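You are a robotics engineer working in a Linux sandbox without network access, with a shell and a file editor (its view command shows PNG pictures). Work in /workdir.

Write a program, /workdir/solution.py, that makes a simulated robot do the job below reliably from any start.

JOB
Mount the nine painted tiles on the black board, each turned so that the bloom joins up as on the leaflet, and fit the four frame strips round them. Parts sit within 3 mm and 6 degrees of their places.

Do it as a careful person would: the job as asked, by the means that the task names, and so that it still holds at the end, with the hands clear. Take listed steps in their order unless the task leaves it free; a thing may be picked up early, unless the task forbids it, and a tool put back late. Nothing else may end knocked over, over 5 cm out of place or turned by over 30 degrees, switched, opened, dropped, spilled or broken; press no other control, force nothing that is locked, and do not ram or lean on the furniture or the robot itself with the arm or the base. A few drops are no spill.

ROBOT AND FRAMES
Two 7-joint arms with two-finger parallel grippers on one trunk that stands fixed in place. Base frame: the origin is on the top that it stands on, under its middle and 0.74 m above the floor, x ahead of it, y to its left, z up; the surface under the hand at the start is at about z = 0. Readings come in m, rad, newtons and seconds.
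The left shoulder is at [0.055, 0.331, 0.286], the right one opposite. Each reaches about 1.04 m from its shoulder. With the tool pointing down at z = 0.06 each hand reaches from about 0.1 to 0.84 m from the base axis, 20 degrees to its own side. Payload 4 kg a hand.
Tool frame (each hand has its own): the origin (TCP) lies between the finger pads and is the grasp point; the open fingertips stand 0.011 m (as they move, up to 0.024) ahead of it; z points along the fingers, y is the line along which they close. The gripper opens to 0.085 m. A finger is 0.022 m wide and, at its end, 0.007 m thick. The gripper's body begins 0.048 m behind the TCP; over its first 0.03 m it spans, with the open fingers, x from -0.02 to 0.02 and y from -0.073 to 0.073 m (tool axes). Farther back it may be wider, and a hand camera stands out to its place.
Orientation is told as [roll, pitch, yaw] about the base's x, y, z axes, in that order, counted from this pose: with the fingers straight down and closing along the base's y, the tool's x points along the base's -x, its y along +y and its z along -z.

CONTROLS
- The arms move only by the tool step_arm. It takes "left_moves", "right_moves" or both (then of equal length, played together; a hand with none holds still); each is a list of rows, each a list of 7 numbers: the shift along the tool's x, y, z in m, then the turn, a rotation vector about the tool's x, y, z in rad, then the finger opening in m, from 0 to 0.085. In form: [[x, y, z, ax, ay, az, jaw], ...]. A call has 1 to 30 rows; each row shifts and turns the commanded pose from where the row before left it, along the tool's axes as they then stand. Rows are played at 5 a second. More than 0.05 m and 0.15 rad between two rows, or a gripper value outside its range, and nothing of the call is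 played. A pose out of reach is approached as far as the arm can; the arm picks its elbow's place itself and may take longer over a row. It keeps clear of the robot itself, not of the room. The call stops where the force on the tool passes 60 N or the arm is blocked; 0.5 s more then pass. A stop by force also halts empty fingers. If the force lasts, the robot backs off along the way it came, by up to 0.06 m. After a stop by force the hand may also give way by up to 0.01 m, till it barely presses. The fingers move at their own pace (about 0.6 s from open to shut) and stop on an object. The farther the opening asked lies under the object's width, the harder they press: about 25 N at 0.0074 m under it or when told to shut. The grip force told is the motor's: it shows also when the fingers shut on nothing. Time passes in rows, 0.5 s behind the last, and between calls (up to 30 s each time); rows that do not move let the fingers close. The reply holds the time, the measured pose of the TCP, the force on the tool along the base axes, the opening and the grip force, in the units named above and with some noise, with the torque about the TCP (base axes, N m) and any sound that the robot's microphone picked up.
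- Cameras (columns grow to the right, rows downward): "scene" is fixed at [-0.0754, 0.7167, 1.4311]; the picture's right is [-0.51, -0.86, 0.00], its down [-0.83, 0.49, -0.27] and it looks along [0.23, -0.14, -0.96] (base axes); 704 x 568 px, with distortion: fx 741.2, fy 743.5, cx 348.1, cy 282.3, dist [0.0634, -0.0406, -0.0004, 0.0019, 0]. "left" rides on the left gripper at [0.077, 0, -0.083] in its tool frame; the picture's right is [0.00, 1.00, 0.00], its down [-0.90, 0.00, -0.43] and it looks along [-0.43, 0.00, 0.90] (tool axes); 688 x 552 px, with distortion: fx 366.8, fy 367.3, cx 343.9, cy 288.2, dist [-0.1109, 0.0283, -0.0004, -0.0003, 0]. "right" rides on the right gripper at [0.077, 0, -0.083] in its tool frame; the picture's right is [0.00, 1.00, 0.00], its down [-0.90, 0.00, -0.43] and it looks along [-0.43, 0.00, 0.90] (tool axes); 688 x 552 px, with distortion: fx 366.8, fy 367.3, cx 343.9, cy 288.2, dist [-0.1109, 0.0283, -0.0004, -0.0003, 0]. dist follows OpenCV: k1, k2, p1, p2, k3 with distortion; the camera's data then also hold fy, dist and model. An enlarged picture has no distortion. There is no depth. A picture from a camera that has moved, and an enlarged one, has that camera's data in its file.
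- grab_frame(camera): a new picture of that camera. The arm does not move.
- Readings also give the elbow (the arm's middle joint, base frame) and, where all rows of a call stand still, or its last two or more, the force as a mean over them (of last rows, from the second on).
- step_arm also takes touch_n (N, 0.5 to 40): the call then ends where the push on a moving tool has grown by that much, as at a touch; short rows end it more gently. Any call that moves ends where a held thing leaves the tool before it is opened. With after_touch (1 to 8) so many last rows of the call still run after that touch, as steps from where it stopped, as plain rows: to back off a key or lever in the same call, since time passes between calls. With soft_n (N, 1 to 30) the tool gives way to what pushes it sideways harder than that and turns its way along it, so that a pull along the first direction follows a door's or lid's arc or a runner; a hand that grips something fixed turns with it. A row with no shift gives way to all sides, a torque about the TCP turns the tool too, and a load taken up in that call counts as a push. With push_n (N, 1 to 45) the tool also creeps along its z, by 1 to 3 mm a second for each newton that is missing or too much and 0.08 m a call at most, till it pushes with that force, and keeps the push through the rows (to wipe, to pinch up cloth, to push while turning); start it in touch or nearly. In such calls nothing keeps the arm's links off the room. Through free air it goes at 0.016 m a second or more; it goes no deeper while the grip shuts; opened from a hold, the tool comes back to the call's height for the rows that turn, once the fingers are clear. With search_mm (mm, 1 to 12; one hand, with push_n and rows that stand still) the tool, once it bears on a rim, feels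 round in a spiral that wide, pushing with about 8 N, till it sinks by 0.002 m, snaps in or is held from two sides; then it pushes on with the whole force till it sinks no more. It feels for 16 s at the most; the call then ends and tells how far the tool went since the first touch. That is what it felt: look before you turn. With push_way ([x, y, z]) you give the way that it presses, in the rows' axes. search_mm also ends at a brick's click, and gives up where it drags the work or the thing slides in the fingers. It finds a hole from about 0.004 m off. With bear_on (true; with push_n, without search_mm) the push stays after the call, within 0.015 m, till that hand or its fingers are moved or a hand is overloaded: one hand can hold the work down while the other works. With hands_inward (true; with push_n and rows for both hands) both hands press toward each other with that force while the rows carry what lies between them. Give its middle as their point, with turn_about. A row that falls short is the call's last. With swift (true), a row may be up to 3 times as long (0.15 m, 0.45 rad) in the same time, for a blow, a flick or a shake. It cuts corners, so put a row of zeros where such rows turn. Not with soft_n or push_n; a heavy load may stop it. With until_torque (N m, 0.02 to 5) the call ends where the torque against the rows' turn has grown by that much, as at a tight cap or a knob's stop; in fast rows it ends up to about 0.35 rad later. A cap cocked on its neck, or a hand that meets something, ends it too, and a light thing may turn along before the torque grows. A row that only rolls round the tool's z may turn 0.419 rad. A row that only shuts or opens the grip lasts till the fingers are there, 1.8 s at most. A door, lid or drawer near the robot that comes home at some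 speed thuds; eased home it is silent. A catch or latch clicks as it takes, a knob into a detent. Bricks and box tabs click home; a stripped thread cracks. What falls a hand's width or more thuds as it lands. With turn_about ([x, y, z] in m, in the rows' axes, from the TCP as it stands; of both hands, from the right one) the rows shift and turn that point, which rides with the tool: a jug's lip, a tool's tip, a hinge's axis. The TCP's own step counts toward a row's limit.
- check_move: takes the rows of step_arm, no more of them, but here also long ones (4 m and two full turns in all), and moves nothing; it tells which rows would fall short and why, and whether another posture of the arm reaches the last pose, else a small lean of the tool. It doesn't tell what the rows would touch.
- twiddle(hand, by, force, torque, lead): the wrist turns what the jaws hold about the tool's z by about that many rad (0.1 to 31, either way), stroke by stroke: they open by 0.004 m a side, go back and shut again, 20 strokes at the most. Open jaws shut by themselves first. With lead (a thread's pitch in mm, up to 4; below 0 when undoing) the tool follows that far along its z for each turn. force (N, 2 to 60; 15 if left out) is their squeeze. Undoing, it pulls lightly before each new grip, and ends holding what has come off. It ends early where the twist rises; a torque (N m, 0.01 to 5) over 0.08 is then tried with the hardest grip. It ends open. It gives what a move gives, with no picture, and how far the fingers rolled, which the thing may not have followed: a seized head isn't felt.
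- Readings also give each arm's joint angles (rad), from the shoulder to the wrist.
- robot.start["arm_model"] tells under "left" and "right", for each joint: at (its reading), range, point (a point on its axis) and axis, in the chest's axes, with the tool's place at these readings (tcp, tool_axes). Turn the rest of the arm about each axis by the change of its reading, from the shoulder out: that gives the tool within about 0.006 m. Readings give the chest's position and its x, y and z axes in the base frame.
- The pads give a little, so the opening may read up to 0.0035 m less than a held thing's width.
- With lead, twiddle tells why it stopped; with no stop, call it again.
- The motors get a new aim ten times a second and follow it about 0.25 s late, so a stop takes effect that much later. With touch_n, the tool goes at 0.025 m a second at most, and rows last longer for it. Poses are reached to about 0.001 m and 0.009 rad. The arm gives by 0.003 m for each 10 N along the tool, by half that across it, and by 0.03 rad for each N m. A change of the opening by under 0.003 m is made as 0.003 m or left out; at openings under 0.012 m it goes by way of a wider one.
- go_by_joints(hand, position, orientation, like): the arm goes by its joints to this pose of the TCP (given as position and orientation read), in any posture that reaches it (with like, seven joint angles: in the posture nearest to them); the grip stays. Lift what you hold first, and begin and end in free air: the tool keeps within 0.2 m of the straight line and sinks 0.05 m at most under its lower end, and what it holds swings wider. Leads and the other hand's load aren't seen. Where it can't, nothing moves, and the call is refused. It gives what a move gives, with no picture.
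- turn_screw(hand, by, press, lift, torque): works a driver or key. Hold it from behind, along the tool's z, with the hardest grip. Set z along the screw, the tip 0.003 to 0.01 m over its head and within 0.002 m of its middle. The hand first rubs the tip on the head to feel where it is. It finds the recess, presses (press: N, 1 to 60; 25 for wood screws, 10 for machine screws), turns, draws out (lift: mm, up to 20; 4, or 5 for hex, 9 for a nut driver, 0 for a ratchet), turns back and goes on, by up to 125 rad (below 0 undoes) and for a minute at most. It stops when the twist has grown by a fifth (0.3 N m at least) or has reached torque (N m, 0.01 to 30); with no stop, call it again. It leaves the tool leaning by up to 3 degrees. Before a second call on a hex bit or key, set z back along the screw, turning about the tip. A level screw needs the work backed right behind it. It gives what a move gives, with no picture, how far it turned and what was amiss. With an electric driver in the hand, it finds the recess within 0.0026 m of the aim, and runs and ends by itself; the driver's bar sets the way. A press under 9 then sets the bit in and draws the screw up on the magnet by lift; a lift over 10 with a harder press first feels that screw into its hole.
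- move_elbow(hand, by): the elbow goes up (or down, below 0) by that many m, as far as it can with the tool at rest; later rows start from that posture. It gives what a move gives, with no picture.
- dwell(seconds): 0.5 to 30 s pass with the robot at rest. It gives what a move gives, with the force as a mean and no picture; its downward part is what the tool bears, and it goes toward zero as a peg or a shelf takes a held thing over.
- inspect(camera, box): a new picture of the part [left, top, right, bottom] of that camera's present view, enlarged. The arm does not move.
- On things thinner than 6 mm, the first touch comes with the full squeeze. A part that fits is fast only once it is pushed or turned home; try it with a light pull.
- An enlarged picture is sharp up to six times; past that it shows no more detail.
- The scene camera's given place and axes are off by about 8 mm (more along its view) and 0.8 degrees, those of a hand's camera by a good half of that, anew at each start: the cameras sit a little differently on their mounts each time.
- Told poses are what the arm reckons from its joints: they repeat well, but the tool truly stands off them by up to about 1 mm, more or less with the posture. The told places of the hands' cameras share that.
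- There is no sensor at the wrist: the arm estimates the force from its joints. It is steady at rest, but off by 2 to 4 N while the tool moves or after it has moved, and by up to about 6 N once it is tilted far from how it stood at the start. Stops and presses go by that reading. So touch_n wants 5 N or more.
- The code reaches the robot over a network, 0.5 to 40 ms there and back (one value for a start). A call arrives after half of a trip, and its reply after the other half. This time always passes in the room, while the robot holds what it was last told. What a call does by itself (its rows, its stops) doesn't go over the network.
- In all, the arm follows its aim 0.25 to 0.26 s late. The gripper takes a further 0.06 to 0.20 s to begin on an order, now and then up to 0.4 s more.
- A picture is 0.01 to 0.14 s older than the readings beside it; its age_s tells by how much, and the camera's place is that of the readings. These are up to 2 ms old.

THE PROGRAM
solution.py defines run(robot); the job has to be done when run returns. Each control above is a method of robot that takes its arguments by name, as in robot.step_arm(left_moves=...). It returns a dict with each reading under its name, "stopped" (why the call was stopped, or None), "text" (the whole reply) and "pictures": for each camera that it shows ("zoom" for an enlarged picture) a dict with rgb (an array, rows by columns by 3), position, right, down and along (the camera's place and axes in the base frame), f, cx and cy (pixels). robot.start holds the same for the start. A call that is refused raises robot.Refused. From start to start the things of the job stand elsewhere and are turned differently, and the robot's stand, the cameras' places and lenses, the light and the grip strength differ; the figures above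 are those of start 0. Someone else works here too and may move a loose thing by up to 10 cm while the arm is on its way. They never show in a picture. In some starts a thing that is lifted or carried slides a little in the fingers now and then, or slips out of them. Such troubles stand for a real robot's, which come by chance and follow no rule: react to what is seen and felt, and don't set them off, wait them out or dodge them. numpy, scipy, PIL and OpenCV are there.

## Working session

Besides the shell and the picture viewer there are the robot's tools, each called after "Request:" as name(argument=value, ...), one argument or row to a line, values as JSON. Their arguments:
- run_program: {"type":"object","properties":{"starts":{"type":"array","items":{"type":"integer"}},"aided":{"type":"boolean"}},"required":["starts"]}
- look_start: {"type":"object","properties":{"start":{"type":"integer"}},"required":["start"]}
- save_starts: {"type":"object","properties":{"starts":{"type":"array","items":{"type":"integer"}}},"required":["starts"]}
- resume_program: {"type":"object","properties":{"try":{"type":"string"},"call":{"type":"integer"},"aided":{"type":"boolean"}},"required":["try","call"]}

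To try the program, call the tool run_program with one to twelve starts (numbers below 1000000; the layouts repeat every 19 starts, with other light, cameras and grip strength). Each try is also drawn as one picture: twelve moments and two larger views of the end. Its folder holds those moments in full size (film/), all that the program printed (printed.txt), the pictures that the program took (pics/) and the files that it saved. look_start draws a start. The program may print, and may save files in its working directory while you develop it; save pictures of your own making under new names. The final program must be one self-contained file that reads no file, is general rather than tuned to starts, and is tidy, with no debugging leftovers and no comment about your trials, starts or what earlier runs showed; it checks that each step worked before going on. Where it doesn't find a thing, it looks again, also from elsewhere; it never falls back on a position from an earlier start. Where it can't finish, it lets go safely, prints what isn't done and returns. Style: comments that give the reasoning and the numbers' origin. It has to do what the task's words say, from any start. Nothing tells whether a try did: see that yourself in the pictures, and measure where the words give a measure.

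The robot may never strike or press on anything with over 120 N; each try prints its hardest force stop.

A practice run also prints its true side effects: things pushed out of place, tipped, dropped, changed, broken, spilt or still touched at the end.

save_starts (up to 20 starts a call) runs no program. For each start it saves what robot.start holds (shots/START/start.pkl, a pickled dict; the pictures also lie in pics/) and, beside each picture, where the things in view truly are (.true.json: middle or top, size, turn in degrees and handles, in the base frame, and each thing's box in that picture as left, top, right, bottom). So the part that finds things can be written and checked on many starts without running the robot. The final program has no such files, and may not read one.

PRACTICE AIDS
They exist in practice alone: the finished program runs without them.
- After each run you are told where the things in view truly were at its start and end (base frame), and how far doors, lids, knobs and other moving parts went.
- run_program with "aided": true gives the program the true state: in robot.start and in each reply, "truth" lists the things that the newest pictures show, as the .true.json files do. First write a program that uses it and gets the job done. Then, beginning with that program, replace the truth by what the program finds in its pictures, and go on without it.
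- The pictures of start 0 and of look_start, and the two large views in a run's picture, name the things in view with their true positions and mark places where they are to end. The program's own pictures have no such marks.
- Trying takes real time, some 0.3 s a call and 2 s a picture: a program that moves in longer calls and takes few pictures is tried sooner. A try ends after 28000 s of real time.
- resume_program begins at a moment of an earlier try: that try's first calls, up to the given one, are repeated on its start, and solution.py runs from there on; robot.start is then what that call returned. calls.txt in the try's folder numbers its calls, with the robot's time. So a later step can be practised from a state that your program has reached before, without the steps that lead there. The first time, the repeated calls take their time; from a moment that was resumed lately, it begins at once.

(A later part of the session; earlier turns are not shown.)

```bash
cd /workdir; cat src/a_head.py; cat src/b_vision.py
```

```text
"""Mounts the nine bloom tiles on the black board and fits the four frame strips round them.

1. Both hands sweep the table with their cameras, find the board and the parts, and read the
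   leaflet's view FROM ABOVE, which gives each tile's painting, place and turn.
2. A hand calibrates its camera on the board before it touches anything.
3. The tiles, then the strips, are moved one by one. Each move is planned clear of all that is
   known; the part is measured again before the grasp, in the fingers, and on the board.
4. A part that slips, is moved or is not found seated is looked for from several sides and counts
   as loose again. If it has toppled, it is first set upright on a free spot of the table.
5. At the end all parts are measured on the board once more, and the hands go aside.

Lengths are in m and angles in rad. A pose is a 4 x 4 matrix in the base frame, or the six
numbers x, y, z, yaw, pitch, roll.
"""
import functools
import itertools
from dataclasses import dataclass, replace

import cv2
import numpy as np
from scipy.spatial.transform import Rotation

QUARTER = np.pi / 2

# The kit, as measured with the hand cameras.
BOARD, BOARD_TOP = 0.244, 0.013
PITCH, PEG, PEG_TOP, PEG_CHAMFER = 0.066, 0.024, 0.0225, 0.0025
DOWEL_ALONG, DOWEL_OUT, DOWEL_RADIUS, DOWEL_TOP = 0.070, 0.113, 0.003, 0.035
TILE, SOCKET = np.array([0.052, 0.052, 0.020]), 0.0255
STRIP = np.array([0.242, 0.018, 0.022])
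HOLE_RADIUS = 0.0038
CELLS = [(column * PITCH, row * PITCH) for row in (1, 0, -1) for column in (-1, 0, 1)]

# The leaflet is an A3 card that leans back; its view FROM ABOVE is a square low on its right.
CARD_WIDTH, CARD_LENGTH, CARD_LEAN = 0.42, 0.30, np.radians(30)
PANEL, PANEL_HEIGHT, PANEL_RIGHT = 0.103, 0.060, 0.101

# The clock face of the kit next door lies on a rest and can overhang a strip.
DISC_RADIUS, DISC_BOTTOM, DISC_TOP, REST = 0.09, 0.045, 0.051, 0.075


# ---------------------------------------------------------------- geometry

def rigid(x=0.0, y=0.0, z=0.0, yaw=0.0, pitch=0.0, roll=0.0):
    (cy, cp, cr), (sy, sp, sr) = np.cos([yaw, pitch, roll]), np.sin([yaw, pitch, roll])
    return np.array([[cy * cp, cy * sp * sr - sy * cr, cy * sp * cr + sy * sr, x],
                     [sy * cp, sy * sp * sr + cy * cr, sy * sp * cr - cy * sr, y],
                     [-sp, cp * sr, cp * cr, z],
                     [0.0, 0.0, 0.0, 1.0]])


def numbers(pose):
    """The inverse of rigid()."""
    return np.r_[pose[:3, 3], np.arctan2(pose[1, 0], pose[0, 0]),
                 -np.arcsin(np.clip(pose[2, 0], -1, 1)), np.arctan2(pose[2, 1], pose[2, 2])]


def inverse(pose):
    return np.linalg.inv(pose)


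def apply(pose, points):
    return np.asarray(points) @ pose[:3, :3].T + pose[:3, 3]


def apart(a, b):
    """The distance and the angle between two poses."""
    cosine = (np.trace(a[:3, :3].T @ b[:3, :3]) - 1) / 2
    return np.linalg.norm(a[:3, 3] - b[:3, 3]), np.arccos(np.clip(cosine, -1, 1))


def nearest_turn(angle, to, period=2 * np.pi):
    """The angle plus as many periods as bring it closest to another."""
    return angle + period * np.round((to - angle) / period)


def corners(low, high):
    return np.array(list(itertools.product(*zip(low, high))))


def square(side, *heights):
    half = side / 2
    return np.array([(x, y, z) for x in (-half, half) for y in (-half, half) for z in heights])


def circle(radius, *heights, count=16):
    turns = np.linspace(0, 2 * np.pi, count, endpoint=False)
    return np.array([(radius * np.cos(t), radius * np.sin(t), z) for t in turns for z in heights])


def lattice(low, high, spacing):
    """Points that fill a box, its faces included."""
    axes = [np.linspace(a, b, int(np.ceil((b - a) / spacing)) + 1) for a, b in zip(low, high)]
    return np.stack(np.meshgrid(*axes), -1).reshape(-1, len(axes))


# The board's frame lies on the table under its middle, x and y as right and up on the leaflet.
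# A part's frame is at its middle: a tile's axes are the board's once it is mounted, and a
# strip's y points to its long side. Each solid below is the convex hull of its points.
SLAB = square(BOARD, 0, BOARD_TOP)
PEGS = [np.r_[square(PEG, BOARD_TOP, PEG_TOP - PEG_CHAMFER), square(PEG - 2 * PEG_CHAMFER, PEG_TOP)]
        + (x, y, 0) for x, y in CELLS]
DOWELS = [apply(rigid(yaw=k * QUARTER) @ rigid(x, DOWEL_OUT), circle(DOWEL_RADIUS, BOARD_TOP, DOWEL_TOP - 0.0005))
          for k in range(4) for x in (-DOWEL_ALONG, DOWEL_ALONG)]
TILE_BODY = corners(-TILE / 2, TILE / 2)
STRIP_BODY = np.array([(x - np.sign(x) * STRIP[1] * (y < 0), y, z) for x, y, z in corners(-STRIP / 2, STRIP / 2)])
HOLES = [circle(HOLE_RADIUS, 0) + (x, 0, 0) for x in (-DOWEL_ALONG, DOWEL_ALONG)]
TILE_PLACES = [rigid(x, y, BOARD_TOP + TILE[2] / 2) for x, y in CELLS]
STRIP_PLACES = [rigid(yaw=k * QUARTER) @ rigid(0, DOWEL_OUT, BOARD_TOP + STRIP[2] / 2) for k in range(4)]


# ---------------------------------------------------------------- the hand's shape

DOWN = np.diag([-1.0, 1.0, -1.0, 1.0])  # the tool's axes at orientation [0, 0, 0]
OPEN = 0.085
MOUNT = rigid(0.077, 0, -0.083, QUARTER, 0, np.radians(-25.5))  # the camera's told place in the tool's frame
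THIN_END = 0.006  # a finger is its bare pad only over this last length


def fingertip(opening):
    """How far the tips stand ahead of the TCP: they swing on 57 mm links, from 11 to 24.5 mm."""
    return np.sqrt(0.0571 ** 2 - (opening / 2 - 0.0055) ** 2) - 0.0325


def finger_boxes(opening):
    """Pad, backing and knuckle of both fingers: (low, high) in the tool frame."""
    y, tip = opening / 2, fingertip(opening)
    finger = [((-0.011, y, tip - 0.038), (0.011, y + 0.0065, tip)),
              ((-0.008, y, tip - 0.038), (0.008, y + 0.0135, tip - THIN_END)),
              ((-0.020, y, tip - 0.062), (0.020, y + 0.035, tip - 0.038))]
    return finger + [((a[0], -b[1], a[2]), (b[0], -a[1], b[2])) for a, b in finger]


WRIST_BOXES = [((-0.020, -0.074, -0.095), (0.020, 0.074, -0.048)),  # palm
               ((-0.040, -0.045, -0.350), (0.040, 0.045, -0.085)),  # body and wrist
               ((0.035, -0.018, -0.135), (0.100, 0.018, -0.083)),  # camera on its stalk
               ((0.035, -0.047, -0.180), (0.080, 0.047, -0.135)),  # housing behind the camera
               ((-0.060, -0.016, -0.130), (-0.035, 0.016, -0.088))]  # box opposite the camera


# ---------------------------------------------------------------- pictures

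def blur(image, sigma):
    return cv2.GaussianBlur(image, (0, 0), sigma)


def camera_pose(picture):
    pose = np.eye(4)
    pose[:3, :3] = Rotation.from_matrix(np.c_[picture["right"], picture["down"], picture["along"]]).as_matrix()
    pose[:3, 3] = picture["position"]
    return pose


class View:
    """A hand camera's picture, free of distortion, with the pose that it was taken from."""

    def __init__(self, picture, arm):
        self.arm, self.told, self.f = arm, camera_pose(picture), picture["f"]
        self.zoom = self.f / arm.lens["f"]
        self.centre = np.array([picture["cx"], picture["cy"]]) - 0.5  # told from a pixel's corner
        rgb = picture["rgb"]
        self.free = np.ones(rgb.shape[:2], np.uint8)
        if "dist" in picture:
            lens = np.array([[self.f, 0, self.centre[0]], [0, picture["fy"], self.centre[1]], [0, 0, 1]])
            border = 40  # straightening a barrel lens pushes the picture's rim outward
            self.centre = self.centre + border
            plain = np.array([[self.f, 0, self.centre[0]], [0, self.f, self.centre[1]], [0, 0, 1]])
            size = (rgb.shape[1] + 2 * border, rgb.shape[0] + 2 * border)
            maps = cv2.initUndistortRectifyMap(lens, np.asarray(picture["dist"]), None, plain, size, cv2.CV_32FC1)
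            rgb = cv2.remap(rgb, *maps, cv2.INTER_CUBIC, borderMode=cv2.BORDER_REPLICATE)
            self.free = cv2.remap(self.free, *maps, cv2.INTER_NEAREST)
        self.rgb = rgb
        margin = 0.001 if arm.calibrated else 0.005  # the told mount is some 5 mm off
        for low, high in finger_boxes(arm.opening):
            box = corners(np.subtract(low, margin), np.add(high, margin))
            self.free = self.without(apply(self.tool, box))

    @property
    def pose(self):
        return self.told @ self.arm.correction

    @property
    def tool(self):
        """The tool's pose at the moment of the picture, finer than the readings give it."""
        return self.told @ inverse(MOUNT)

    def pixels(self, in_camera):
        return in_camera[..., :2] / np.maximum(in_camera[..., 2:], 0.005) * self.f + self.centre

    def project(self, points):
        return self.pixels(apply(inverse(self.pose), points))

    def at_height(self, pixels, z):
        """Where the rays through some pixels come down to the height(s) z."""
        pose = self.pose
        rays = np.c_[(np.asarray(pixels, float) - self.centre) / self.f, np.ones(len(pixels))] @ pose[:3, :3].T
        return pose[:3, 3] + rays * ((z - pose[2, 3]) / np.minimum(rays[:, 2], -0.01))[:, None]

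    def without(self, *solids):
        """The mask of usable pixels, less those that some solids cover."""
        free = self.free.copy()
        for solid in solids:
            hull = cv2.convexHull(np.clip(self.project(solid), -2e4, 2e4).astype(np.int32))
            cv2.fillConvexPoly(free, hull, 0)
        return free

    def shows(self, points):
        """The share of some points that lie in the usable picture."""
        return sample(self.free, self.project(points)[None], nearest=True).mean()

    def channel(self, name):
        """A grey picture in which one kind of thing is high and its surroundings are low.

        "dark": the board and holes. "colour": paint. "warm", "tan" and "oak": wood, by ever stricter tests.
        "light wood" and "socket": a tile's underside and the hole in it. "no blue", "no green": ink and paint.
        """
        red, green, blue = cv2.split(blur(self.rgb.astype(np.float32), 0.7))
        most, least = np.maximum(np.maximum(red, green), blue), np.minimum(np.minimum(red, green), blue)
        if name == "dark":
            return -most / max(np.median(most[self.free > 0]), 60.0)
        if name == "colour":
            return (most - least) / (most + 20)
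        if name in ("no blue", "no green"):  # oak print and black lack blue, purple and black lack green
            return -(blue if name == "no blue" else green) / 150
        if name in ("light wood", "socket"):
            return self.channel("dark") * np.clip(self.channel("warm") / 0.35, 0, 1) * (1 if name == "socket" else -1)
        if name == "warm":  # oak has 0.4 of the light round it; a pixel's own light would shift dark edges
            light = blur(cv2.dilate(red + blue, np.ones((7, 7))), 2)
            return np.clip((red - blue) / (light + 20) / 0.4, -0.1, 1)
        # In oak, green lies 0.6 of the way from blue to red, unlike in red or yellow paint.
        hue = np.exp(-((green - blue) / np.maximum(red - blue, 5) - 0.6) ** 2 / 0.06)
        return np.clip((red - blue) / (red + blue + 20) / 0.4, -0.1, 1) * (hue if name == "oak" else 1)


def sample(image, pixels, nearest=False):
    pixels = np.clip(pixels, -1e4, 1e4).astype(np.float32)
    return cv2.remap(image, pixels[..., 0], pixels[..., 1], cv2.INTER_NEAREST if nearest else cv2.INTER_LINEAR)


def plane_grid(half, spacing):
    """x and y of a square grid round the origin; x grows with the columns, y with the rows."""
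    steps = np.arange(-round(half / spacing), round(half / spacing) + 1) * spacing
    return np.meshgrid(steps, steps)


def scan(view, image, z, shape, half, yaws, spacing, count):
    """The best few (score, pose) of a flat shape at height z anywhere in a picture.

    shape(x, y) gives two masks: where the image should be high and where it should be low.
    The score is the difference of the two means, taken in a map of the table from above.
    """
    middle = view.at_height([view.centre - (0, 0.2 * view.f)], z)[0]
    x, y = plane_grid(min(0.5, 1.3 * np.linalg.norm(middle - view.pose[:3, 3])), spacing)
    x, y = x + middle[0], y + middle[1]
    pixels = view.project(np.stack([x, y, np.full_like(x, z)], -1))
    seen = sample(view.free, pixels, nearest=True) > 0
    if not seen.any():
        return []
    top = sample(image, pixels)
    top = np.where(seen, top - np.median(top[seen]), 0).astype(np.float32)  # unseen counts as table
    u, v = plane_grid(half, spacing)
    best, best_yaw = np.full(top.shape, -np.inf), np.zeros(top.shape)
    for yaw in yaws:
        high, low = shape(u * np.cos(yaw) + v * np.sin(yaw), v * np.cos(yaw) - u * np.sin(yaw))
        score = cv2.filter2D(top, -1, (high / high.sum() - low / low.sum()).astype(np.float32),
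                             borderType=cv2.BORDER_CONSTANT)
        best_yaw[score > best] = yaw
        best = np.maximum(best, score)
    found = []
    for _ in range(count):
        at = np.unravel_index(best.argmax(), best.shape)
        found.append((best[at], rigid(x[at], y[at], 0, best_yaw[at])))
        high, _ = shape(*apply(inverse(found[-1][1]), np.stack([x, y, 0 * x], -1))[..., :2].transpose(2, 0, 1))
        hull = cv2.convexHull(cv2.findNonZero(high.astype(np.uint8)))
        best[cv2.dilate(cv2.fillConvexPoly(np.zeros(top.shape, np.uint8), hull, 1), np.ones((5, 5))) > 0] = -np.inf
    return found


# ---------------------------------------------------------------- fitting outlines

def gauss_newton(residual, x, spread, noise, steps, scale=np.inf):
    """Least squares with a prior x = 0 +- spread; a spread of 0 fixes that number.

    Residuals well beyond `scale` are outliers and lose their weight.
    """
    free = np.flatnonzero(spread)
    x, prior = x.copy(), 1 / np.asarray(spread, float)[free] ** 2
    for _ in range(steps):
        r = residual(x)
        slopes = np.array([(residual(x + 1e-4 * np.eye(len(x))[i]) - r) / 1e-4 for i in free])
        weighted = slopes / (1 + (r / scale) ** 2) / noise ** 2
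        x[free] -= np.linalg.solve(weighted @ slopes.T + np.diag(prior), weighted @ r + prior * x[free])
    return x


def outline_edges(view, image, free, solid, to_camera, reach, foot):
    """Looks across a convex solid's outline for the place where the image falls off.

    Returns points on the solid's edges, their outward normals in the picture, the pixels found
    and which of them are real edges. Stretches that are hidden, out of view or below `foot` are left out.
    """
    pixels = view.pixels(apply(to_camera, solid))
    hull = cv2.convexHull(np.clip(pixels, -1e4, 1e4).astype(np.float32), returnPoints=False)[:, 0]
    points, normals = [], []
    for i, j in zip(hull, np.roll(hull, -1)):
        along = pixels[j] - pixels[i]
        length = max(np.linalg.norm(along), 1e-6)
        count = int(np.clip(length / (5 * view.zoom), 1, 60))
        points.append(solid[i] + np.outer((np.arange(count) + 0.5) / count, solid[j] - solid[i]))
        normals.append(np.tile([along[1] / length, -along[0] / length], (count, 1)))
    points, normals = np.concatenate(points), np.concatenate(normals)
    step = 0.5 * max(1.0, view.zoom / 2)
    offsets = np.arange(-round(reach / step) - 3, round(reach / step) + 4) * step
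    lines = view.pixels(apply(to_camera, points))[:, None] + offsets[:, None] * normals[:, None]
    seen = sample(free, lines, nearest=True).all(1) & (points[:, 2] > foot)
    if not seen.any():
        return points[seen], normals[seen], normals[seen], seen[seen]
    points, normals, lines = points[seen], normals[seen], lines[seen]
    profile = sample(image, lines)
    fall, offsets = profile[:, :-4] - profile[:, 4:], offsets[3:-3]
    before, top, after = fall[:, :-2], fall[:, 1:-1], fall[:, 2:]
    peaks = (top > 0.06) & (top >= before) & (top >= after)  # grain stays under 0.06 in all channels
    best = np.arange(len(top)), (peaks * top * (1 - 0.4 * (offsets / reach) ** 2)).argmax(1)  # nearer ones count more
    bend = np.minimum((before - 2 * top + after)[best], -1e-6)
    offset = offsets[best[1]] + step * 0.5 * (before - after)[best] / bend  # the top of a parabola through the peak
    return points, normals, lines[:, lines.shape[1] // 2] + offset[:, None] * normals, peaks[best]


def fit_outlines(views, groups, locate, spread, reaches, covers=()):
    """Moves a model till its outlines lie on the edges in some pictures.

    groups: (channel, solids). locate(view, x) is the model's pose in that camera for the unknowns
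    x, whose prior is 0 +- spread. Each round looks for edges within the next of `reaches` (in m),
    but not where `covers` hide the model. Blur makes an outline seem a little wider or narrower,
    so each group's swelling is an unknown too.
    Returns x and, for each group, how many outline points are in view and how many of them fit.
    """
    size = len(spread)
    x, spread = np.zeros(size + len(groups)), np.r_[spread, [1.0] * len(groups)]
    images = [[view.channel(name) for name, _ in groups] for view in views]
    masks = [view.without(*covers) for view in views]
    for reach in reaches:
        edges = []
        for view, channels, free in zip(views, images, masks):
            to_camera = locate(view, x[:size])
            for g, (name, solids) in enumerate(groups):
                foot = 0.001 if name == "dark" else -np.inf  # a dark thing's foot merges with its shadow
                depths = [max(apply(to_camera, solid.mean(0))[2], 0.08) for solid in solids]
                found = [outline_edges(view, channels[g], free, solid, to_camera, max(reach * view.f / depth, 3), foot)
                         for solid, depth in zip(solids, depths)]
                edges.append((view, g, *map(np.concatenate, zip(*found))))
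        group = np.concatenate([np.full(len(edge[2]), edge[1]) for edge in edges])
        real = np.concatenate([edge[5] for edge in edges])

        def misses(x):  # in pixels of the plain picture
            return np.concatenate([
                (((view.pixels(apply(locate(view, x[:size]), points)) - pixels) * normals).sum(1) + x[size + g])
                / view.zoom for view, g, points, normals, pixels, _ in edges])

        if real.sum() >= 10:
            # Neighbouring points share their errors: all together count as about 20 of 0.3 px.
            x = gauss_newton(lambda x: misses(x)[real], x, spread, 0.3 * np.sqrt(real.sum() / 20), 4,
                             scale=max(0.5, 300 * reach))
    fits = real & (abs(misses(x)) < (1.0 if len(views) == 1 else 1.5))  # the arm's poses agree to 1 mm only
    return x[:size], np.bincount(group, minlength=len(groups)), np.bincount(group[fits], minlength=len(groups))


def fit_pose(views, groups, pose, spread, reaches, covers=()):
    """fit_outlines for a thing's pose; the spread is along the thing's own axes."""
    to_camera = {view: inverse(view.pose) @ pose for view in views}
    x, seen, fits = fit_outlines(views, groups, lambda view, x: to_camera[view] @ rigid(*x), spread, reaches, covers)
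    return pose @ rigid(*x), seen, fits


FLAT = (0.02, 0.02, 0, 0.2, 0, 0)  # the spread of a thing that lies flat at a known height
FREE = (0.02, 0.02, 0.02, 0.2, 0.2, 0.2)
WIDE, NARROW = (0.008, 0.005, 0.003, 0.0015, 0.0015), (0.003, 0.0015, 0.0015)
BOARD_OUTLINES = [("dark", [SLAB]), ("warm", PEGS), ("warm", DOWELS)]


# ---------------------------------------------------------------- finding the things

def board_guesses(view):
    """Dark between the nine cells and along the rim; lighter on the cells, bare or tiled, and round it."""
    def shape(x, y):
        out = np.maximum(abs(x), abs(y))
        off_cell = np.maximum(abs(x - nearest_turn(0, x, PITCH)), abs(y - nearest_turn(0, y, PITCH)))
        cell = (off_cell < PEG / 2) & (out < 1.5 * PITCH)
        dark = (out < BOARD / 2) & ((off_cell > TILE[0] / 2) | (out > 1.5 * PITCH))
        return dark, cell | ((out > BOARD / 2) & (out < BOARD / 2 + 0.008))
    return scan(view, view.channel("dark"), BOARD_TOP + 0.004, shape, 0.19, np.radians(np.arange(0, 90, 3)), 0.004, 2)


def strip_guesses(view):
    """A band of oak with something else on both sides and beyond its ends."""
    def shape(x, y):
        band = (abs(x) < 0.11) & (abs(y) < 0.009)
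        beside = (abs(x) < 0.11) & (abs(abs(y) - 0.021) < 0.004)
        return band, beside | ((abs(abs(x) - 0.135) < 0.015) & (abs(y) < 0.009))
    return scan(view, view.channel("oak"), 0.75 * STRIP[2], shape, 0.152, np.radians(np.arange(0, 180, 3)), 0.004, 6)


def find_disc(view):
    """(quality, pose) of the clock face: a dark or coloured ring, not oak, with a round outline."""
    def shape(x, y):
        radius = np.hypot(x, y)
        return abs(radius - DISC_RADIUS + 0.012) < 0.011, abs(radius - DISC_RADIUS - 0.008) < 0.007
    image = view.channel("colour") - view.channel("oak").clip(0) + view.channel("dark")
    for _, guess in scan(view, image, DISC_TOP, shape, 0.11, [0.0], 0.004, 1):
        rim = [("no green", [circle(DISC_RADIUS, DISC_TOP, count=64)])]
        pose, seen, fits = fit_pose([view], rim, guess, (0.02, 0.02, 0.002, 0, 0, 0), WIDE)
        if seen[0] >= 40 and fits[0] >= 0.75 * seen[0]:
            return fits[0], pose
    return 0, None


def quads(mask, least):
    """The corners of each four-cornered patch or hole in a mask that has at least so many pixels."""
    mask = cv2.morphologyEx(mask.astype(np.uint8), cv2.MORPH_OPEN, np.ones((2, 2)))
    for contour in cv2.findContours(mask, cv2.RETR_LIST, cv2.CHAIN_APPROX_SIMPLE)[0]:
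        hull = cv2.convexHull(contour)
        if cv2.contourArea(contour) >= max(least, 0.9 * cv2.contourArea(hull)):
            quad = cv2.approxPolyDP(hull, 0.03 * cv2.arcLength(hull, True), True)[:, 0]
            if len(quad) == 4:
                yield quad


def underside_guesses(view):
    """The poses that a tile would have if a patch of light wood were its underside, or a hole in one its socket."""
    wood = view.channel("light wood")
    for level, side in itertools.product((0.5, 0.7, 0.9, 1.1), (TILE[0], SOCKET)):
        for quad in quads(wood > level, 200):
            model, rays = square(side, 0)[[0, 1, 3, 2]], (quad - view.centre) / view.f
            _, turns, shifts, _ = cv2.solvePnPGeneric(model, rays, np.eye(3), None, flags=cv2.SOLVEPNP_IPPE)
            for turn, shift in zip(turns, shifts):  # a small square looks much alike under two tilts
                face = np.r_[np.c_[cv2.Rodrigues(turn)[0], shift], [(0, 0, 0, 1)]]
                pose = view.pose @ face @ rigid(roll=np.pi * (face[:3, 2] @ face[:3, 3] < 0)) @ rigid(z=TILE[2] / 2)
                if -0.015 < pose[2, 3] < 0.075:
                    yield pose


PANEL_CORNERS = np.array([(-1, -1, 0), (-1, 1, 0), (1, 1, 0), (1, -1, 0)]) * PANEL / 2
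PANEL_ON_CARD = rigid(0, 0, PANEL_HEIGHT, roll=QUARTER - CARD_LEAN)


def find_panel(view):
    """The pose of the leaflet's view FROM ABOVE (x right, y up the card), or None.

    Of all four-cornered patches of ink only this one is a square of the right size when its
    corners are set at the heights that they have on the leaning card.
    """
    model = apply(PANEL_ON_CARD, PANEL_CORNERS)
    flat, best = model[:, :2] @ (1, 1j), (0.004, None)
    for level in (60, 85, 110, 135):
        for quad, shift in itertools.product(quads(view.rgb[..., 2] < level, 900), range(4)):
            seen = view.at_height(np.roll(quad, shift, 0), model[:, 2])[:, :2] @ (1, 1j)
            yaw = np.angle(np.vdot(flat, seen - seen.mean()))
            miss = abs(seen - seen.mean() - flat * np.exp(1j * yaw)).max()
            pose = rigid(seen.mean().real, seen.mean().imag, 0, yaw) @ PANEL_ON_CARD
            if miss < best[0] and is_framed(view, pose):
                best = (miss, pose)
    return best[1]


def is_framed(view, panel):
    """Whether a panel shows oak all round and colour in its nine cells."""
    scale = PANEL / BOARD
    frame = np.concatenate([apply(place, [(x, 0, 0) for x in (-0.04, 0, 0.04)]) for place in STRIP_PLACES])
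    cells = np.array([(x + 0.01, y + 0.01, 0) for x, y in CELLS])
    warm, colour = (sample(view.channel(name), view.project(apply(panel, points * (scale, scale, 0)))[None])
                    for name, points in (("tan", frame), ("colour", cells)))
    return np.mean(warm > 0.5) > 0.8 and np.median(colour) > 0.4


# ---------------------------------------------------------------- the tiles' paintings

SAMPLES = 48  # a painting is compared on 48 x 48 points ...
PAINTED = 0.048  # ... over its inner 48 mm, as the leaflet draws lines along the tiles' edges
INK = 0.0011  # the width of those lines at full size; they lie above and left of the edges that they mark
TILE_TOP = rigid(z=TILE[2] / 2)


def cut_out(view, rgb, top, side=PAINTED):
    """The picture of a square in the xy plane of the pose `top`."""
    quad = view.project(apply(top, np.array([(-1, -1, 0), (1, -1, 0), (1, 1, 0), (-1, 1, 0)]) * side / 2))
    size = 2 * SAMPLES
    warp = cv2.getPerspectiveTransform(np.float32([(0, 0), (size, 0), (size, size), (0, size)]) - 0.5, np.float32(quad))
    fine = cv2.warpPerspective(rgb, warp, (size, size), flags=cv2.INTER_LINEAR | cv2.WARP_INVERSE_MAP)
    return cv2.resize(fine, (SAMPLES, SAMPLES), interpolation=cv2.INTER_AREA)


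def pattern(patch, sigma):
    """A patch's lines at one scale, evened out in contrast. The glaze's sheen is white, so grey is taken out."""
    colour = patch - patch.mean(2, keepdims=True)
    lines = blur(colour, sigma) - blur(colour, 3 * sigma)
    return lines / np.sqrt(blur((lines ** 2).mean(2), 4 * sigma) + 9.0)[..., None]  # 3 levels are grain


def unit(rows):
    rows = rows - rows.mean(-1, keepdims=True)
    return rows / (np.linalg.norm(rows, axis=-1, keepdims=True) + 1e-6)


def fit_painting(views, painting, pose, spread):
    """Moves a tile till its painting matches some pictures, from coarse to fine: (pose, mean correlation)."""
    images, x = [view.rgb.astype(np.float32) for view in views], np.zeros(6)
    for sigma in (3.0, 1.5, 0.8):
        wanted = unit(pattern(painting, sigma).ravel())

        def misses(x):
            patches = [cut_out(view, rgb, pose @ TILE_TOP @ rigid(*x)) for view, rgb in zip(views, images)]
            return np.concatenate([unit(pattern(patch, sigma).ravel()) - wanted for patch in patches])

        x = gauss_newton(misses, x, spread, 0.05, 5)
    return pose @ TILE_TOP @ rigid(*x) @ inverse(TILE_TOP), 1 - (misses(x) ** 2).sum() / (2 * len(views))


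class Bloom:
    """The nine paintings, cut from an enlarged picture of the leaflet's view FROM ABOVE."""

    YAWS = np.radians(np.arange(0, 360, 10))
    SPACING = 0.0025

    def __init__(self, view, panel):
        scale, rgb = PANEL / (BOARD + INK), view.rgb.astype(np.float32)
        middles = [panel @ rigid((x + INK / 2) * scale, (y - INK / 2) * scale) for x, y in CELLS]
        self.paintings = [cut_out(view, rgb, middle, PAINTED * scale) for middle in middles]
        # For a first guess, each painting's inner disc is kept coarsely, in every turn.
        x, y = plane_grid(PAINTED / 2, self.SPACING)
        self.disc = np.hypot(x, y) < PAINTED / 2
        turned = np.exp(-1j * self.YAWS)[:, None] * (x + 1j * y)[self.disc]
        pixels = (np.stack([turned.real, turned.imag], -1) / PAINTED * SAMPLES + (SAMPLES - 1) / 2).clip(0, SAMPLES - 1)
        self.discs = np.array([unit(sample(blur(p, 1.5), pixels).reshape(len(self.YAWS), -1)) for p in self.paintings])

    def guesses(self, view):
        """(correlation, tile number, pose) for each patch of colour that is a tile's size."""
        def shape(x, y):
            return np.hypot(x, y) < 0.022, abs(np.hypot(x, y) - 0.045) < 0.008

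        found, rgb = [], view.rgb.astype(np.float32)
        x, y = plane_grid(PAINTED / 2 + 0.015, self.SPACING)  # the colour may lie 15 mm off a tile's middle
        inset = len(self.disc) // 2 * self.SPACING  # from a window's corner to its middle
        for score, spot in scan(view, view.channel("colour"), TILE[2], shape, 0.056, [0.0], 0.004, 20):
            if score < 0.05:
                break
            smooth = blur(rgb, 0.001 * view.f / np.linalg.norm(spot[:3, 3] - view.pose[:3, 3]))
            top = sample(smooth, view.project(apply(spot, np.stack([x, y, np.full_like(x, TILE[2])], -1))))
            windows = np.lib.stride_tricks.sliding_window_view(top, self.disc.shape, (0, 1))
            match = unit(windows.transpose(0, 1, 3, 4, 2)[:, :, self.disc].reshape(*windows.shape[:2], -1))
            match = np.tensordot(self.discs, match, (2, 2))
            number = match.max((1, 2, 3)).argmax()
            for _ in range(2):  # the best turn, and the best that is well apart from it
                turn, row, column = np.unravel_index(match[number].argmax(), match[number].shape)
                pose = spot @ rigid(x[0, column] + inset, y[row, 0] + inset, TILE[2] / 2, self.YAWS[turn])
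                found.append((match[number, turn, row, column], number, pose))
                match[number, (turn + np.arange(-3, 4)) % len(self.YAWS)] = -1
        return sorted(found, key=lambda guess: -guess[0])
```

```bash
cd /workdir; cat src/d_world.py
```

```text
# ---------------------------------------------------------------- what is known of the table

TILE_FACE = lattice((-0.022, -0.022, 0), (0.022, 0.022, 0), 0.008)
HALF_TURN = rigid(yaw=np.pi)
LEVELS = (0, 0.012, 0.024, 0.036)  # a fallen part lies on the table, the board, its pegs or what is mounted


@dataclass(eq=False)
class Part:
    """What tiles and strips have in common.

    Each kind gives its body, its guide (the height of the peg or dowels that it goes on), its sockets
    (the openings in its underside), its forms (the ways to lie that look much alike), its measure,
    and the poses above a grasp that the hand comes down through.
    """

    name: str
    places: list  # where on the board it may go
    pose: np.ndarray = None  # None while it is not known
    place: int = None  # which of its places it has been seen seated in
    toppled: int = 0  # quarter turns away from upright, a tile's about y and a strip's about x; its pose's z stays up
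    sure: bool = False  # whether its pose is better known than one more picture could tell
    heading: tuple = (0, 0, 0)  # its x axis when it was last measured or held
    mishaps: tuple = ()  # the moves that went wrong with it
    put_off: int = 0  # how often no move was found for it
    searches: int = 0  # how often the whole table was searched for it

    @property
    def is_tile(self):
        return isinstance(self, Tile)

    @property
    def size(self):
        return np.ptp(self.body, axis=0)

    @property
    def width(self):
        return self.size[1]

    @property
    def lies_low(self):
        """Whether it lies flat on the table, rather than on other things."""
        return self.pose[2, 3] < self.size[2] / 2 + 0.003

    def crowds(self, other):
        """Whether it lies within an open finger's reach, 6 cm, of another part's middle."""
        return (abs(apply(inverse(self.pose), other.pose[:3, 3])) < self.size / 2 + 0.06).all()

    def held_by(self, tool, grasp):
        self.pose = tool @ inverse(grasp)
        self.heading = self.pose[:3, 0]

    def on_level(self, view, level):
        """Its pose, moved along a picture's line of sight till it lies on a level."""
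        middle = view.at_height(view.project(self.pose[None, :3, 3]), level + self.size[2] / 2)[0]
        return rigid(*middle, *numbers(self.pose)[3:])

    def locate(self, views, covers, fallen):
        """(quality, a copy of it) as some pictures show it near its pose; quality 0 if it is not there.

        A fallen part may lie on any level and lean in any way. Any other has kept its height.
        """
        found, views = [(0, self)], [view for view in views if self.is_shown(view)]
        for bonus, form in self.forms(fallen) if views else []:
            for start in [form.on_level(views[0], level) for level in LEVELS] if fallen else [form.pose]:
                quality, pose = form.measure(views, start, FREE if fallen else FLAT, covers)
                sunk, rolled_over = pose[2, 3] < form.size[2] / 2 - 0.006, pose[2, 2] < 0.65
                if not (sunk or rolled_over):
                    found.append((quality * bonus, replace(form, pose=pose)))
        return max(found, key=lambda entry: entry[0])

    def grasp_in(self, view, grasp):
        """A grasp as a picture of the held part shows it now.

        Between the pads a part can only slide, and turn by some degrees about the line along which they close.
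        """
        across = abs(grasp[1, 1]) > 0.5
        spread = (0.01, 0.001, 0.01, 0.01, 0.05, 0.01) if across else (0.001, 0.01, 0.01, 0.01, 0.01, 0.05)
        for down, along in itertools.product((0, 0.005, 0.01), (0, 0.006, -0.006)):
            guess = rigid(z=-down) @ view.tool @ rigid(along) @ inverse(grasp)
            quality, pose = self.measure([view], guess, spread, ())
            if quality:
                return inverse(pose) @ view.tool
        return grasp


@dataclass(eq=False)
class Tile(Part):
    painting: np.ndarray = None

    guide, sockets = PEG_TOP - BOARD_TOP, [(0, 0, -TILE[2] / 2)]

    @property
    def body(self):
        return apply(rigid(pitch=self.toppled * QUARTER), TILE_BODY)

    def above(self, tool, by):
        return raised(tool, by)

    def forms(self, fallen):
        return [(1, self)]

    def laid(self, pose):
        """A copy of it in a pose whose z may point up, aside or down."""
        pose = pose @ rigid(pitch=self.toppled * QUARTER)
        toppled = round(np.arccos(np.clip(pose[2, 2], -1, 1)) / QUARTER)
        poses = [pose @ rigid(yaw=k * QUARTER, pitch=-toppled * QUARTER) for k in range(4)]
        return replace(self, toppled=toppled, pose=max(poses, key=lambda upright: upright[2, 2]))

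    @property
    def face(self):
        """The side that it is told by: the painting, or else the underside."""
        return rigid(pitch=self.toppled * QUARTER + np.pi * bool(self.toppled)) @ TILE_TOP

    def is_shown(self, view):
        face = self.pose @ self.face
        camera = apply(inverse(face), view.pose[:3, 3])
        return camera[2] > 0.3 * np.linalg.norm(camera) and view.shows(apply(face, TILE_FACE)) > 0.9

    def measure(self, views, pose, spread, covers):
        """(quality, pose) from some pictures, starting at a guess; quality 0 if it is not there."""
        if self.toppled:
            outlines = [(name, [apply(self.face, square(side, 0))])
                        for name, side in (("light wood", TILE[0]), ("socket", SOCKET))]
            in_front = [solid for solid in covers if apply(inverse(pose @ self.face), solid)[:, 2].max() > -0.005]
            pose, seen, fits = fit_pose(views, outlines, pose, spread, WIDE, in_front)
            match = np.prod(fits / np.maximum(seen, (20, 10)))
            return match * (match > 0.8), pose  # other wood reaches 0.7
        pose, match = fit_painting(views, self.painting, pose, spread)
        # Other things match by up to 0.4. The finest lines are lost from afar, and between pictures.
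        close = len(views) == 1 and apart(views[0].pose, pose)[0] < 0.35
        return match * (match > (0.7 if close else 0.55)), pose


class Strip(Part):
    guide, sockets = DOWEL_TOP - BOARD_TOP, [(x, 0, -STRIP[2] / 2) for x in (-DOWEL_ALONG, DOWEL_ALONG)]

    @property
    def body(self):
        return apply(rigid(roll=self.toppled * QUARTER), STRIP_BODY)

    def above(self, tool, by):
        """The hand comes in along its fingers, so that leaning ones can slip under an overhang."""
        return tool @ rigid(z=by / tool[2, 2])

    def forms(self, fallen):
        """(bonus, form). Only the mitres tell which way round it lies, and a frame hides them.

        On its side it looks the same both ways round, so it is taken to have kept its heading.
        """
        kept, turned = sorted((self.pose, self.pose @ HALF_TURN), key=lambda pose: -pose[:3, 0] @ self.heading)
        forms = [(1.02, replace(self, pose=kept, toppled=0))]
        if fallen or self.lies_low:
            forms += [(1, replace(self, pose=turned, toppled=0))]
        return forms + [(1, replace(self, pose=kept, toppled=side)) for side in (1, -1) if fallen]

    def is_shown(self, view):
        return view.shows(apply(self.pose, lattice(-STRIP / 2, STRIP / 2, 0.03))) > 0.2

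    def measure(self, views, pose, spread, covers):
        """As for a tile. "tan" also shows a side in deep shade, but it spreads over the black board."""
        if len(views) == 1:  # which hardly tells the roll
            return self.fit(views, "warm", pose, (*spread[:5], min(spread[5], 0.03)), covers)
        return max((self.fit(views, channel, pose @ rigid(roll=roll), spread, covers)
                    for channel in ("warm", "tan") for roll in (0, 0.5, -0.5)), key=lambda entry: entry[0])

    def fit(self, views, channel, pose, spread, covers):
        """The holes prove its place along its length; a toppled strip has none on top."""
        outlines = [(channel, [self.body]), ("dark", [hole + (0, 0, self.size[2] / 2) for hole in HOLES])]
        for _ in range(3):
            pose, seen, fits = fit_pose(views, outlines, pose, spread, WIDE, covers)
            outline, holes = fits / np.maximum(seen, (65, 12))  # a hole has 16 points; too little in view is no proof
            if outline < 0.6:
                break
            if outline * holes > 0.45:  # other wood reaches 0.35
                return fits.sum() * (not self.toppled), pose
            slid = self.slid(views[0], pose, covers)
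            if apart(slid, pose)[0] < 0.005:
                return fits[0] * bool(self.toppled and outline > 0.75 and seen[1] >= 8), pose
            pose = slid
        return 0, pose

    def slid(self, view, pose, covers):
        """A pose, shifted along the strip's length to where it best covers the oak in view."""
        top = pose @ rigid(z=self.size[2] / 2)
        along, shifts = np.arange(-0.22, 0.22, 0.001), np.arange(-0.08, 0.08, 0.001)
        line = view.project(apply(top, np.outer(along, (1, 0, 0))))[None]
        oak = (sample(view.channel("warm"), line)[0] / 0.4 - 1).clip(-1, 1)
        ends = apply(inverse(top), view.at_height(view.project(apply(pose, self.body)), top[2, 3]))[:, 0]
        x = along - shifts[:, None]
        wood = (x > ends.min()) & (x < ends.max()) & (abs(abs(x) - DOWEL_ALONG) >= HOLE_RADIUS * (not self.toppled))
        covered = wood @ (oak * sample(view.without(*covers), line, nearest=True)[0])
        return pose @ rigid(shifts[(covered - abs(shifts)).argmax()])


def overlap(a, b):
    """The share of one part that another covers from above, less the 3 mm that each pose may be off."""
    outlines = [cv2.convexHull(np.float32(apply(part.pose, part.body - 0.003 * np.sign(part.body))[:, :2]) * 1000)
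                for part in (a, b)]
    return cv2.intersectConvexConvex(*outlines)[0] / cv2.contourArea(outlines[0])


def is_same(a, b):
    """Whether two sightings are of one part, as two could not fill the same space."""
    return a.is_tile == b.is_tile and overlap(a, b) > 0.2 and abs(a.pose[2, 3] - b.pose[2, 3]) < 0.012


class Obstacles:
    """Things in the way, as balls: rows of x, y, z and radius."""

    FAR = 0.02  # wider gaps than this need not be told apart

    def __init__(self, clouds):
        self.balls = np.concatenate([np.c_[points, np.full(len(points), radius)] for points, radius in clouds])

    def gap(self, pose, boxes):
        low, high = np.transpose(boxes, (1, 0, 2))
        local, radii = (self.balls[:, :3] - pose[:3, 3]) @ pose[:3, :3], self.balls[:, 3:]
        near = ((local > low.min(0) - radii - self.FAR) & (local < high.max(0) + radii + self.FAR)).all(1)
        out = np.maximum(low - local[near, None], local[near, None] - high)
        gaps = np.linalg.norm(out.clip(0), axis=2) + out.max(2).clip(None, 0) - radii[near]
        return gaps.min(initial=self.FAR)

    def room(self, tool, opening, held=None):
        """How far the hand is from everything, the table included. held: (size, pose in the tool's frame)."""
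        fingers = finger_boxes(opening)
        low, high = np.transpose(fingers + WRIST_BOXES, (1, 0, 2))
        lowest = tool[2, 3] + np.minimum(low * tool[2, :3], high * tool[2, :3]).sum(1).min()
        room = min(lowest, self.gap(tool, fingers), self.gap(tool, WRIST_BOXES) - 0.003)  # the wrist is known less well
        return room if held is None else min(room, self.gap(tool @ held[1], [(-held[0] / 2, held[0] / 2)]))


class World:
    def __init__(self, arms):
        self.posts = [(*arm.base, 0.055) for arm in arms] + [(0, 0, 0.06)]  # the arms' columns and the mast
        self.board = self.panel = self.disc = self.bloom = self.table = None
        self.parts = []

    def learn(self, bloom):
        self.bloom = bloom
        self.parts = [Tile(f"the tile for row {k // 3 + 1}, column {k % 3 + 1}", [TILE_PLACES[k]], painting=painting)
                      for k, painting in enumerate(bloom.paintings)]
        self.parts += [Strip(f"frame strip {k + 1}", STRIP_PLACES) for k in range(4)]

    def others(self, part=None):
        """The parts whose poses are known, but for one; copies of a part go by its name."""
        return [other for other in self.parts if other.pose is not None and not (part and other.name == part.name)]

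    def loose(self):
        return [part for part in self.parts if part.place is None]

    def map_table(self):
        """Lists the spots that are surely on the table: those that lie among the things seen on it."""
        solids = [apply(part.pose, part.body) for part in self.others()] + [apply(self.board, SLAB)]
        known = np.concatenate(solids)[:, :2]
        hull = cv2.convexHull(np.float32(known))
        self.table = [spot for spot in lattice(known.min(0), known.max(0), 0.025)
                      if cv2.pointPolygonTest(hull, spot.tolist(), True) > 0.03]

    def free_places(self, part):
        taken = [other.place for other in self.others(part) if other.places is part.places]
        return [k for k in range(len(part.places)) if k not in taken]

    def covers(self, part=None, fallen=False):
        """The solids that may hide something in a picture, but for one part. What falls lies over the mounted tiles."""
        solids = [apply(other.pose, other.body) for other in self.others(part)
                  if not (fallen and other.is_tile and other.place is not None)]
        if self.disc is not None:
            solids.append(apply(self.disc, circle(DISC_RADIUS + 0.002, DISC_BOTTOM, DISC_TOP)))
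        return solids

    def obstacles(self, part=None):
        clouds = [(lattice((x, y, 0), (x, y, 0.32), 0.02), radius) for x, y, radius in self.posts]
        clouds += [(apply(other.pose, lattice(-other.size / 2, other.size / 2, 0.005)), 0)
                   for other in self.others(part)]
        card = lattice((-CARD_WIDTH / 2, -0.07, 0), (CARD_WIDTH / 2, CARD_LENGTH - 0.06, 0), 0.015)
        if self.panel is not None:
            clouds.append((apply(self.panel, card - (PANEL_RIGHT, 0, 0)), 0.012))
        if self.board is not None:
            clouds += [(apply(self.board, lattice(solid.min(0), solid.max(0), 0.006)), 0) for solid in [SLAB] + PEGS]
            clouds += [(apply(self.board, solid), 0) for solid in DOWELS]
        if self.disc is not None:
            face = np.concatenate([circle(radius, (DISC_BOTTOM + DISC_TOP) / 2, count=int(1000 * radius) + 1)
                                   for radius in np.arange(0, DISC_RADIUS, 0.0058)])
            rest = lattice((-REST / 2, -REST / 2, 0), (REST / 2, REST / 2, DISC_BOTTOM), 0.008)
            beyond = rigid(0.22, -0.225, yaw=-QUARTER) @ PANEL_ON_CARD  # that kit's leaflet stands behind it
            spot = rigid(*self.disc[:2, 3])
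            clouds += [(apply(spot, face), 0.006), (apply(spot, rest), 0.005), (apply(spot @ beyond, card), 0.012)]
        return Obstacles(clouds)

    def set_board(self, pose):
        self.board = pose
        for part in self.parts:
            if part.place is not None:
                part.pose = pose @ part.places[part.place]

    def board_outlines(self):
        """The board's outlines that are still bare; inside a full frame, the frame's instead."""
        mounted = [(part.size, inverse(part.places[part.place])) for part in self.parts if part.place is not None]
        pegs, dowels = ([solid for solid in solids
                         if not any((abs(apply(into, solid.mean(0))) < size / 2).all() for size, into in mounted)]
                        for solids in (PEGS, DOWELS))
        groups = [("dark", [SLAB]), ("warm", pegs), ("warm", dowels)]
        return [group for group in groups if group[1]] if dowels else [("warm", [square(BOARD, BOARD_TOP, DOWEL_TOP)])]

    def measure_board(self, view):
        """Brings the board up to date; False if the picture shows that it is not there."""
        outlines, in_view = self.board_outlines(), 0
        covers = self.covers() if len(outlines) > 1 else ()
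        for reaches in (NARROW, WIDE):  # the two arms' errors may add up to more than the narrow reach
            pose, seen, fits = fit_pose([view], outlines, self.board, (0.003, 0.003, 0, 0.0015, 0, 0), reaches, covers)
            if fits.sum() >= max(14, 0.55 * seen.sum()):  # a dowel alone has 16 points or more
                self.set_board(pose)
                return True
            in_view = max(in_view, seen.sum())
        return in_view < 25

    def find_board(self, views):
        """Looks for the board anywhere, and keeps the turn that it had, or that of the leaflet."""
        found = []
        for view in views:
            for score, guess in board_guesses(view):
                if score > 0.2:
                    pose, seen, fits = fit_pose([view], BOARD_OUTLINES, guess, FLAT, WIDE)
                    if fits[0] >= max(40, 0.5 * seen[0]):
                        found.append((score, pose))
        if not found:
            return False
        x, y, _, yaw, _, _ = numbers(max(found, key=lambda entry: entry[0])[1])
        before = self.panel if self.board is None else self.board
        self.set_board(rigid(x, y, 0, nearest_turn(yaw, numbers(before)[3], QUARTER)))
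        return True

    def find_disc(self, views):
        self.disc = max(map(find_disc, views), key=lambda entry: entry[0])[1]

    def guesses(self, view, tiles, strips, fallen):
        """(a part as it might lie, the parts that it may be) for all in a picture that looks like some parts."""
        for likeness, number, pose in self.bloom.guesses(view) if tiles else []:
            if likeness > 0.4 and (tile := self.parts[number]) in tiles:
                yield replace(tile, pose=pose, toppled=0), [tile]
        for pose in underside_guesses(view) if tiles and fallen else []:
            if (tile := replace(tiles[0], toppled=0).laid(pose)).toppled:
                yield tile, tiles
        for score, pose in strip_guesses(view) if strips else []:
            if score > 0.2:
                yield replace(strips[0], pose=raised(pose, STRIP[2] / 2), toppled=0), strips

    def find_parts(self, views, wanted, fallen):
        """Looks for some parts anywhere in some pictures; the surest sightings claim their spots first."""
        for part in wanted:
            part.pose, part.place, part.sure = None, None, False
        tiles, strips = [part for part in wanted if part.is_tile], [part for part in wanted if not part.is_tile]
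        found, covers = [], self.covers(fallen=fallen)
        for view in views:
            for guess, parts in self.guesses(view, tiles, strips, fallen):
                quality, seen = guess.locate([view], covers, fallen)
                if quality:
                    found.append(((bool(seen.toppled), not view.arm.calibrated, -quality), seen, parts))
        for _, seen, parts in sorted(found, key=lambda entry: entry[0]):
            part = next((part for part in parts if part.pose is None), None)
            if part and not any(is_same(seen, other) for other in self.others()):
                part.pose, part.toppled = seen.pose, seen.toppled

    def track(self, views, part, fallen=False):
        """Measures a part again where it was; False if it is not seen there."""
        quality, seen = part.locate(views, self.covers(part, fallen), fallen)
        part.pose, part.toppled, part.heading = seen.pose, seen.toppled, seen.pose[:3, 0]
        return bool(quality)

    def check_seat(self, part):
        """Notes the place that a part is seated in, if any: within four fifths of the job's limits."""
        part.place = None
        for k in [] if part.toppled else self.free_places(part):
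            x, y, z, yaw, pitch, roll = numbers(inverse(self.board @ part.places[k]) @ part.pose)
            if np.hypot(x, y) < 0.0024 and abs(z) < 0.003 and abs(yaw) < 0.084 and np.hypot(pitch, roll) < 0.09:
                part.place = k
        return part.place is not None
```

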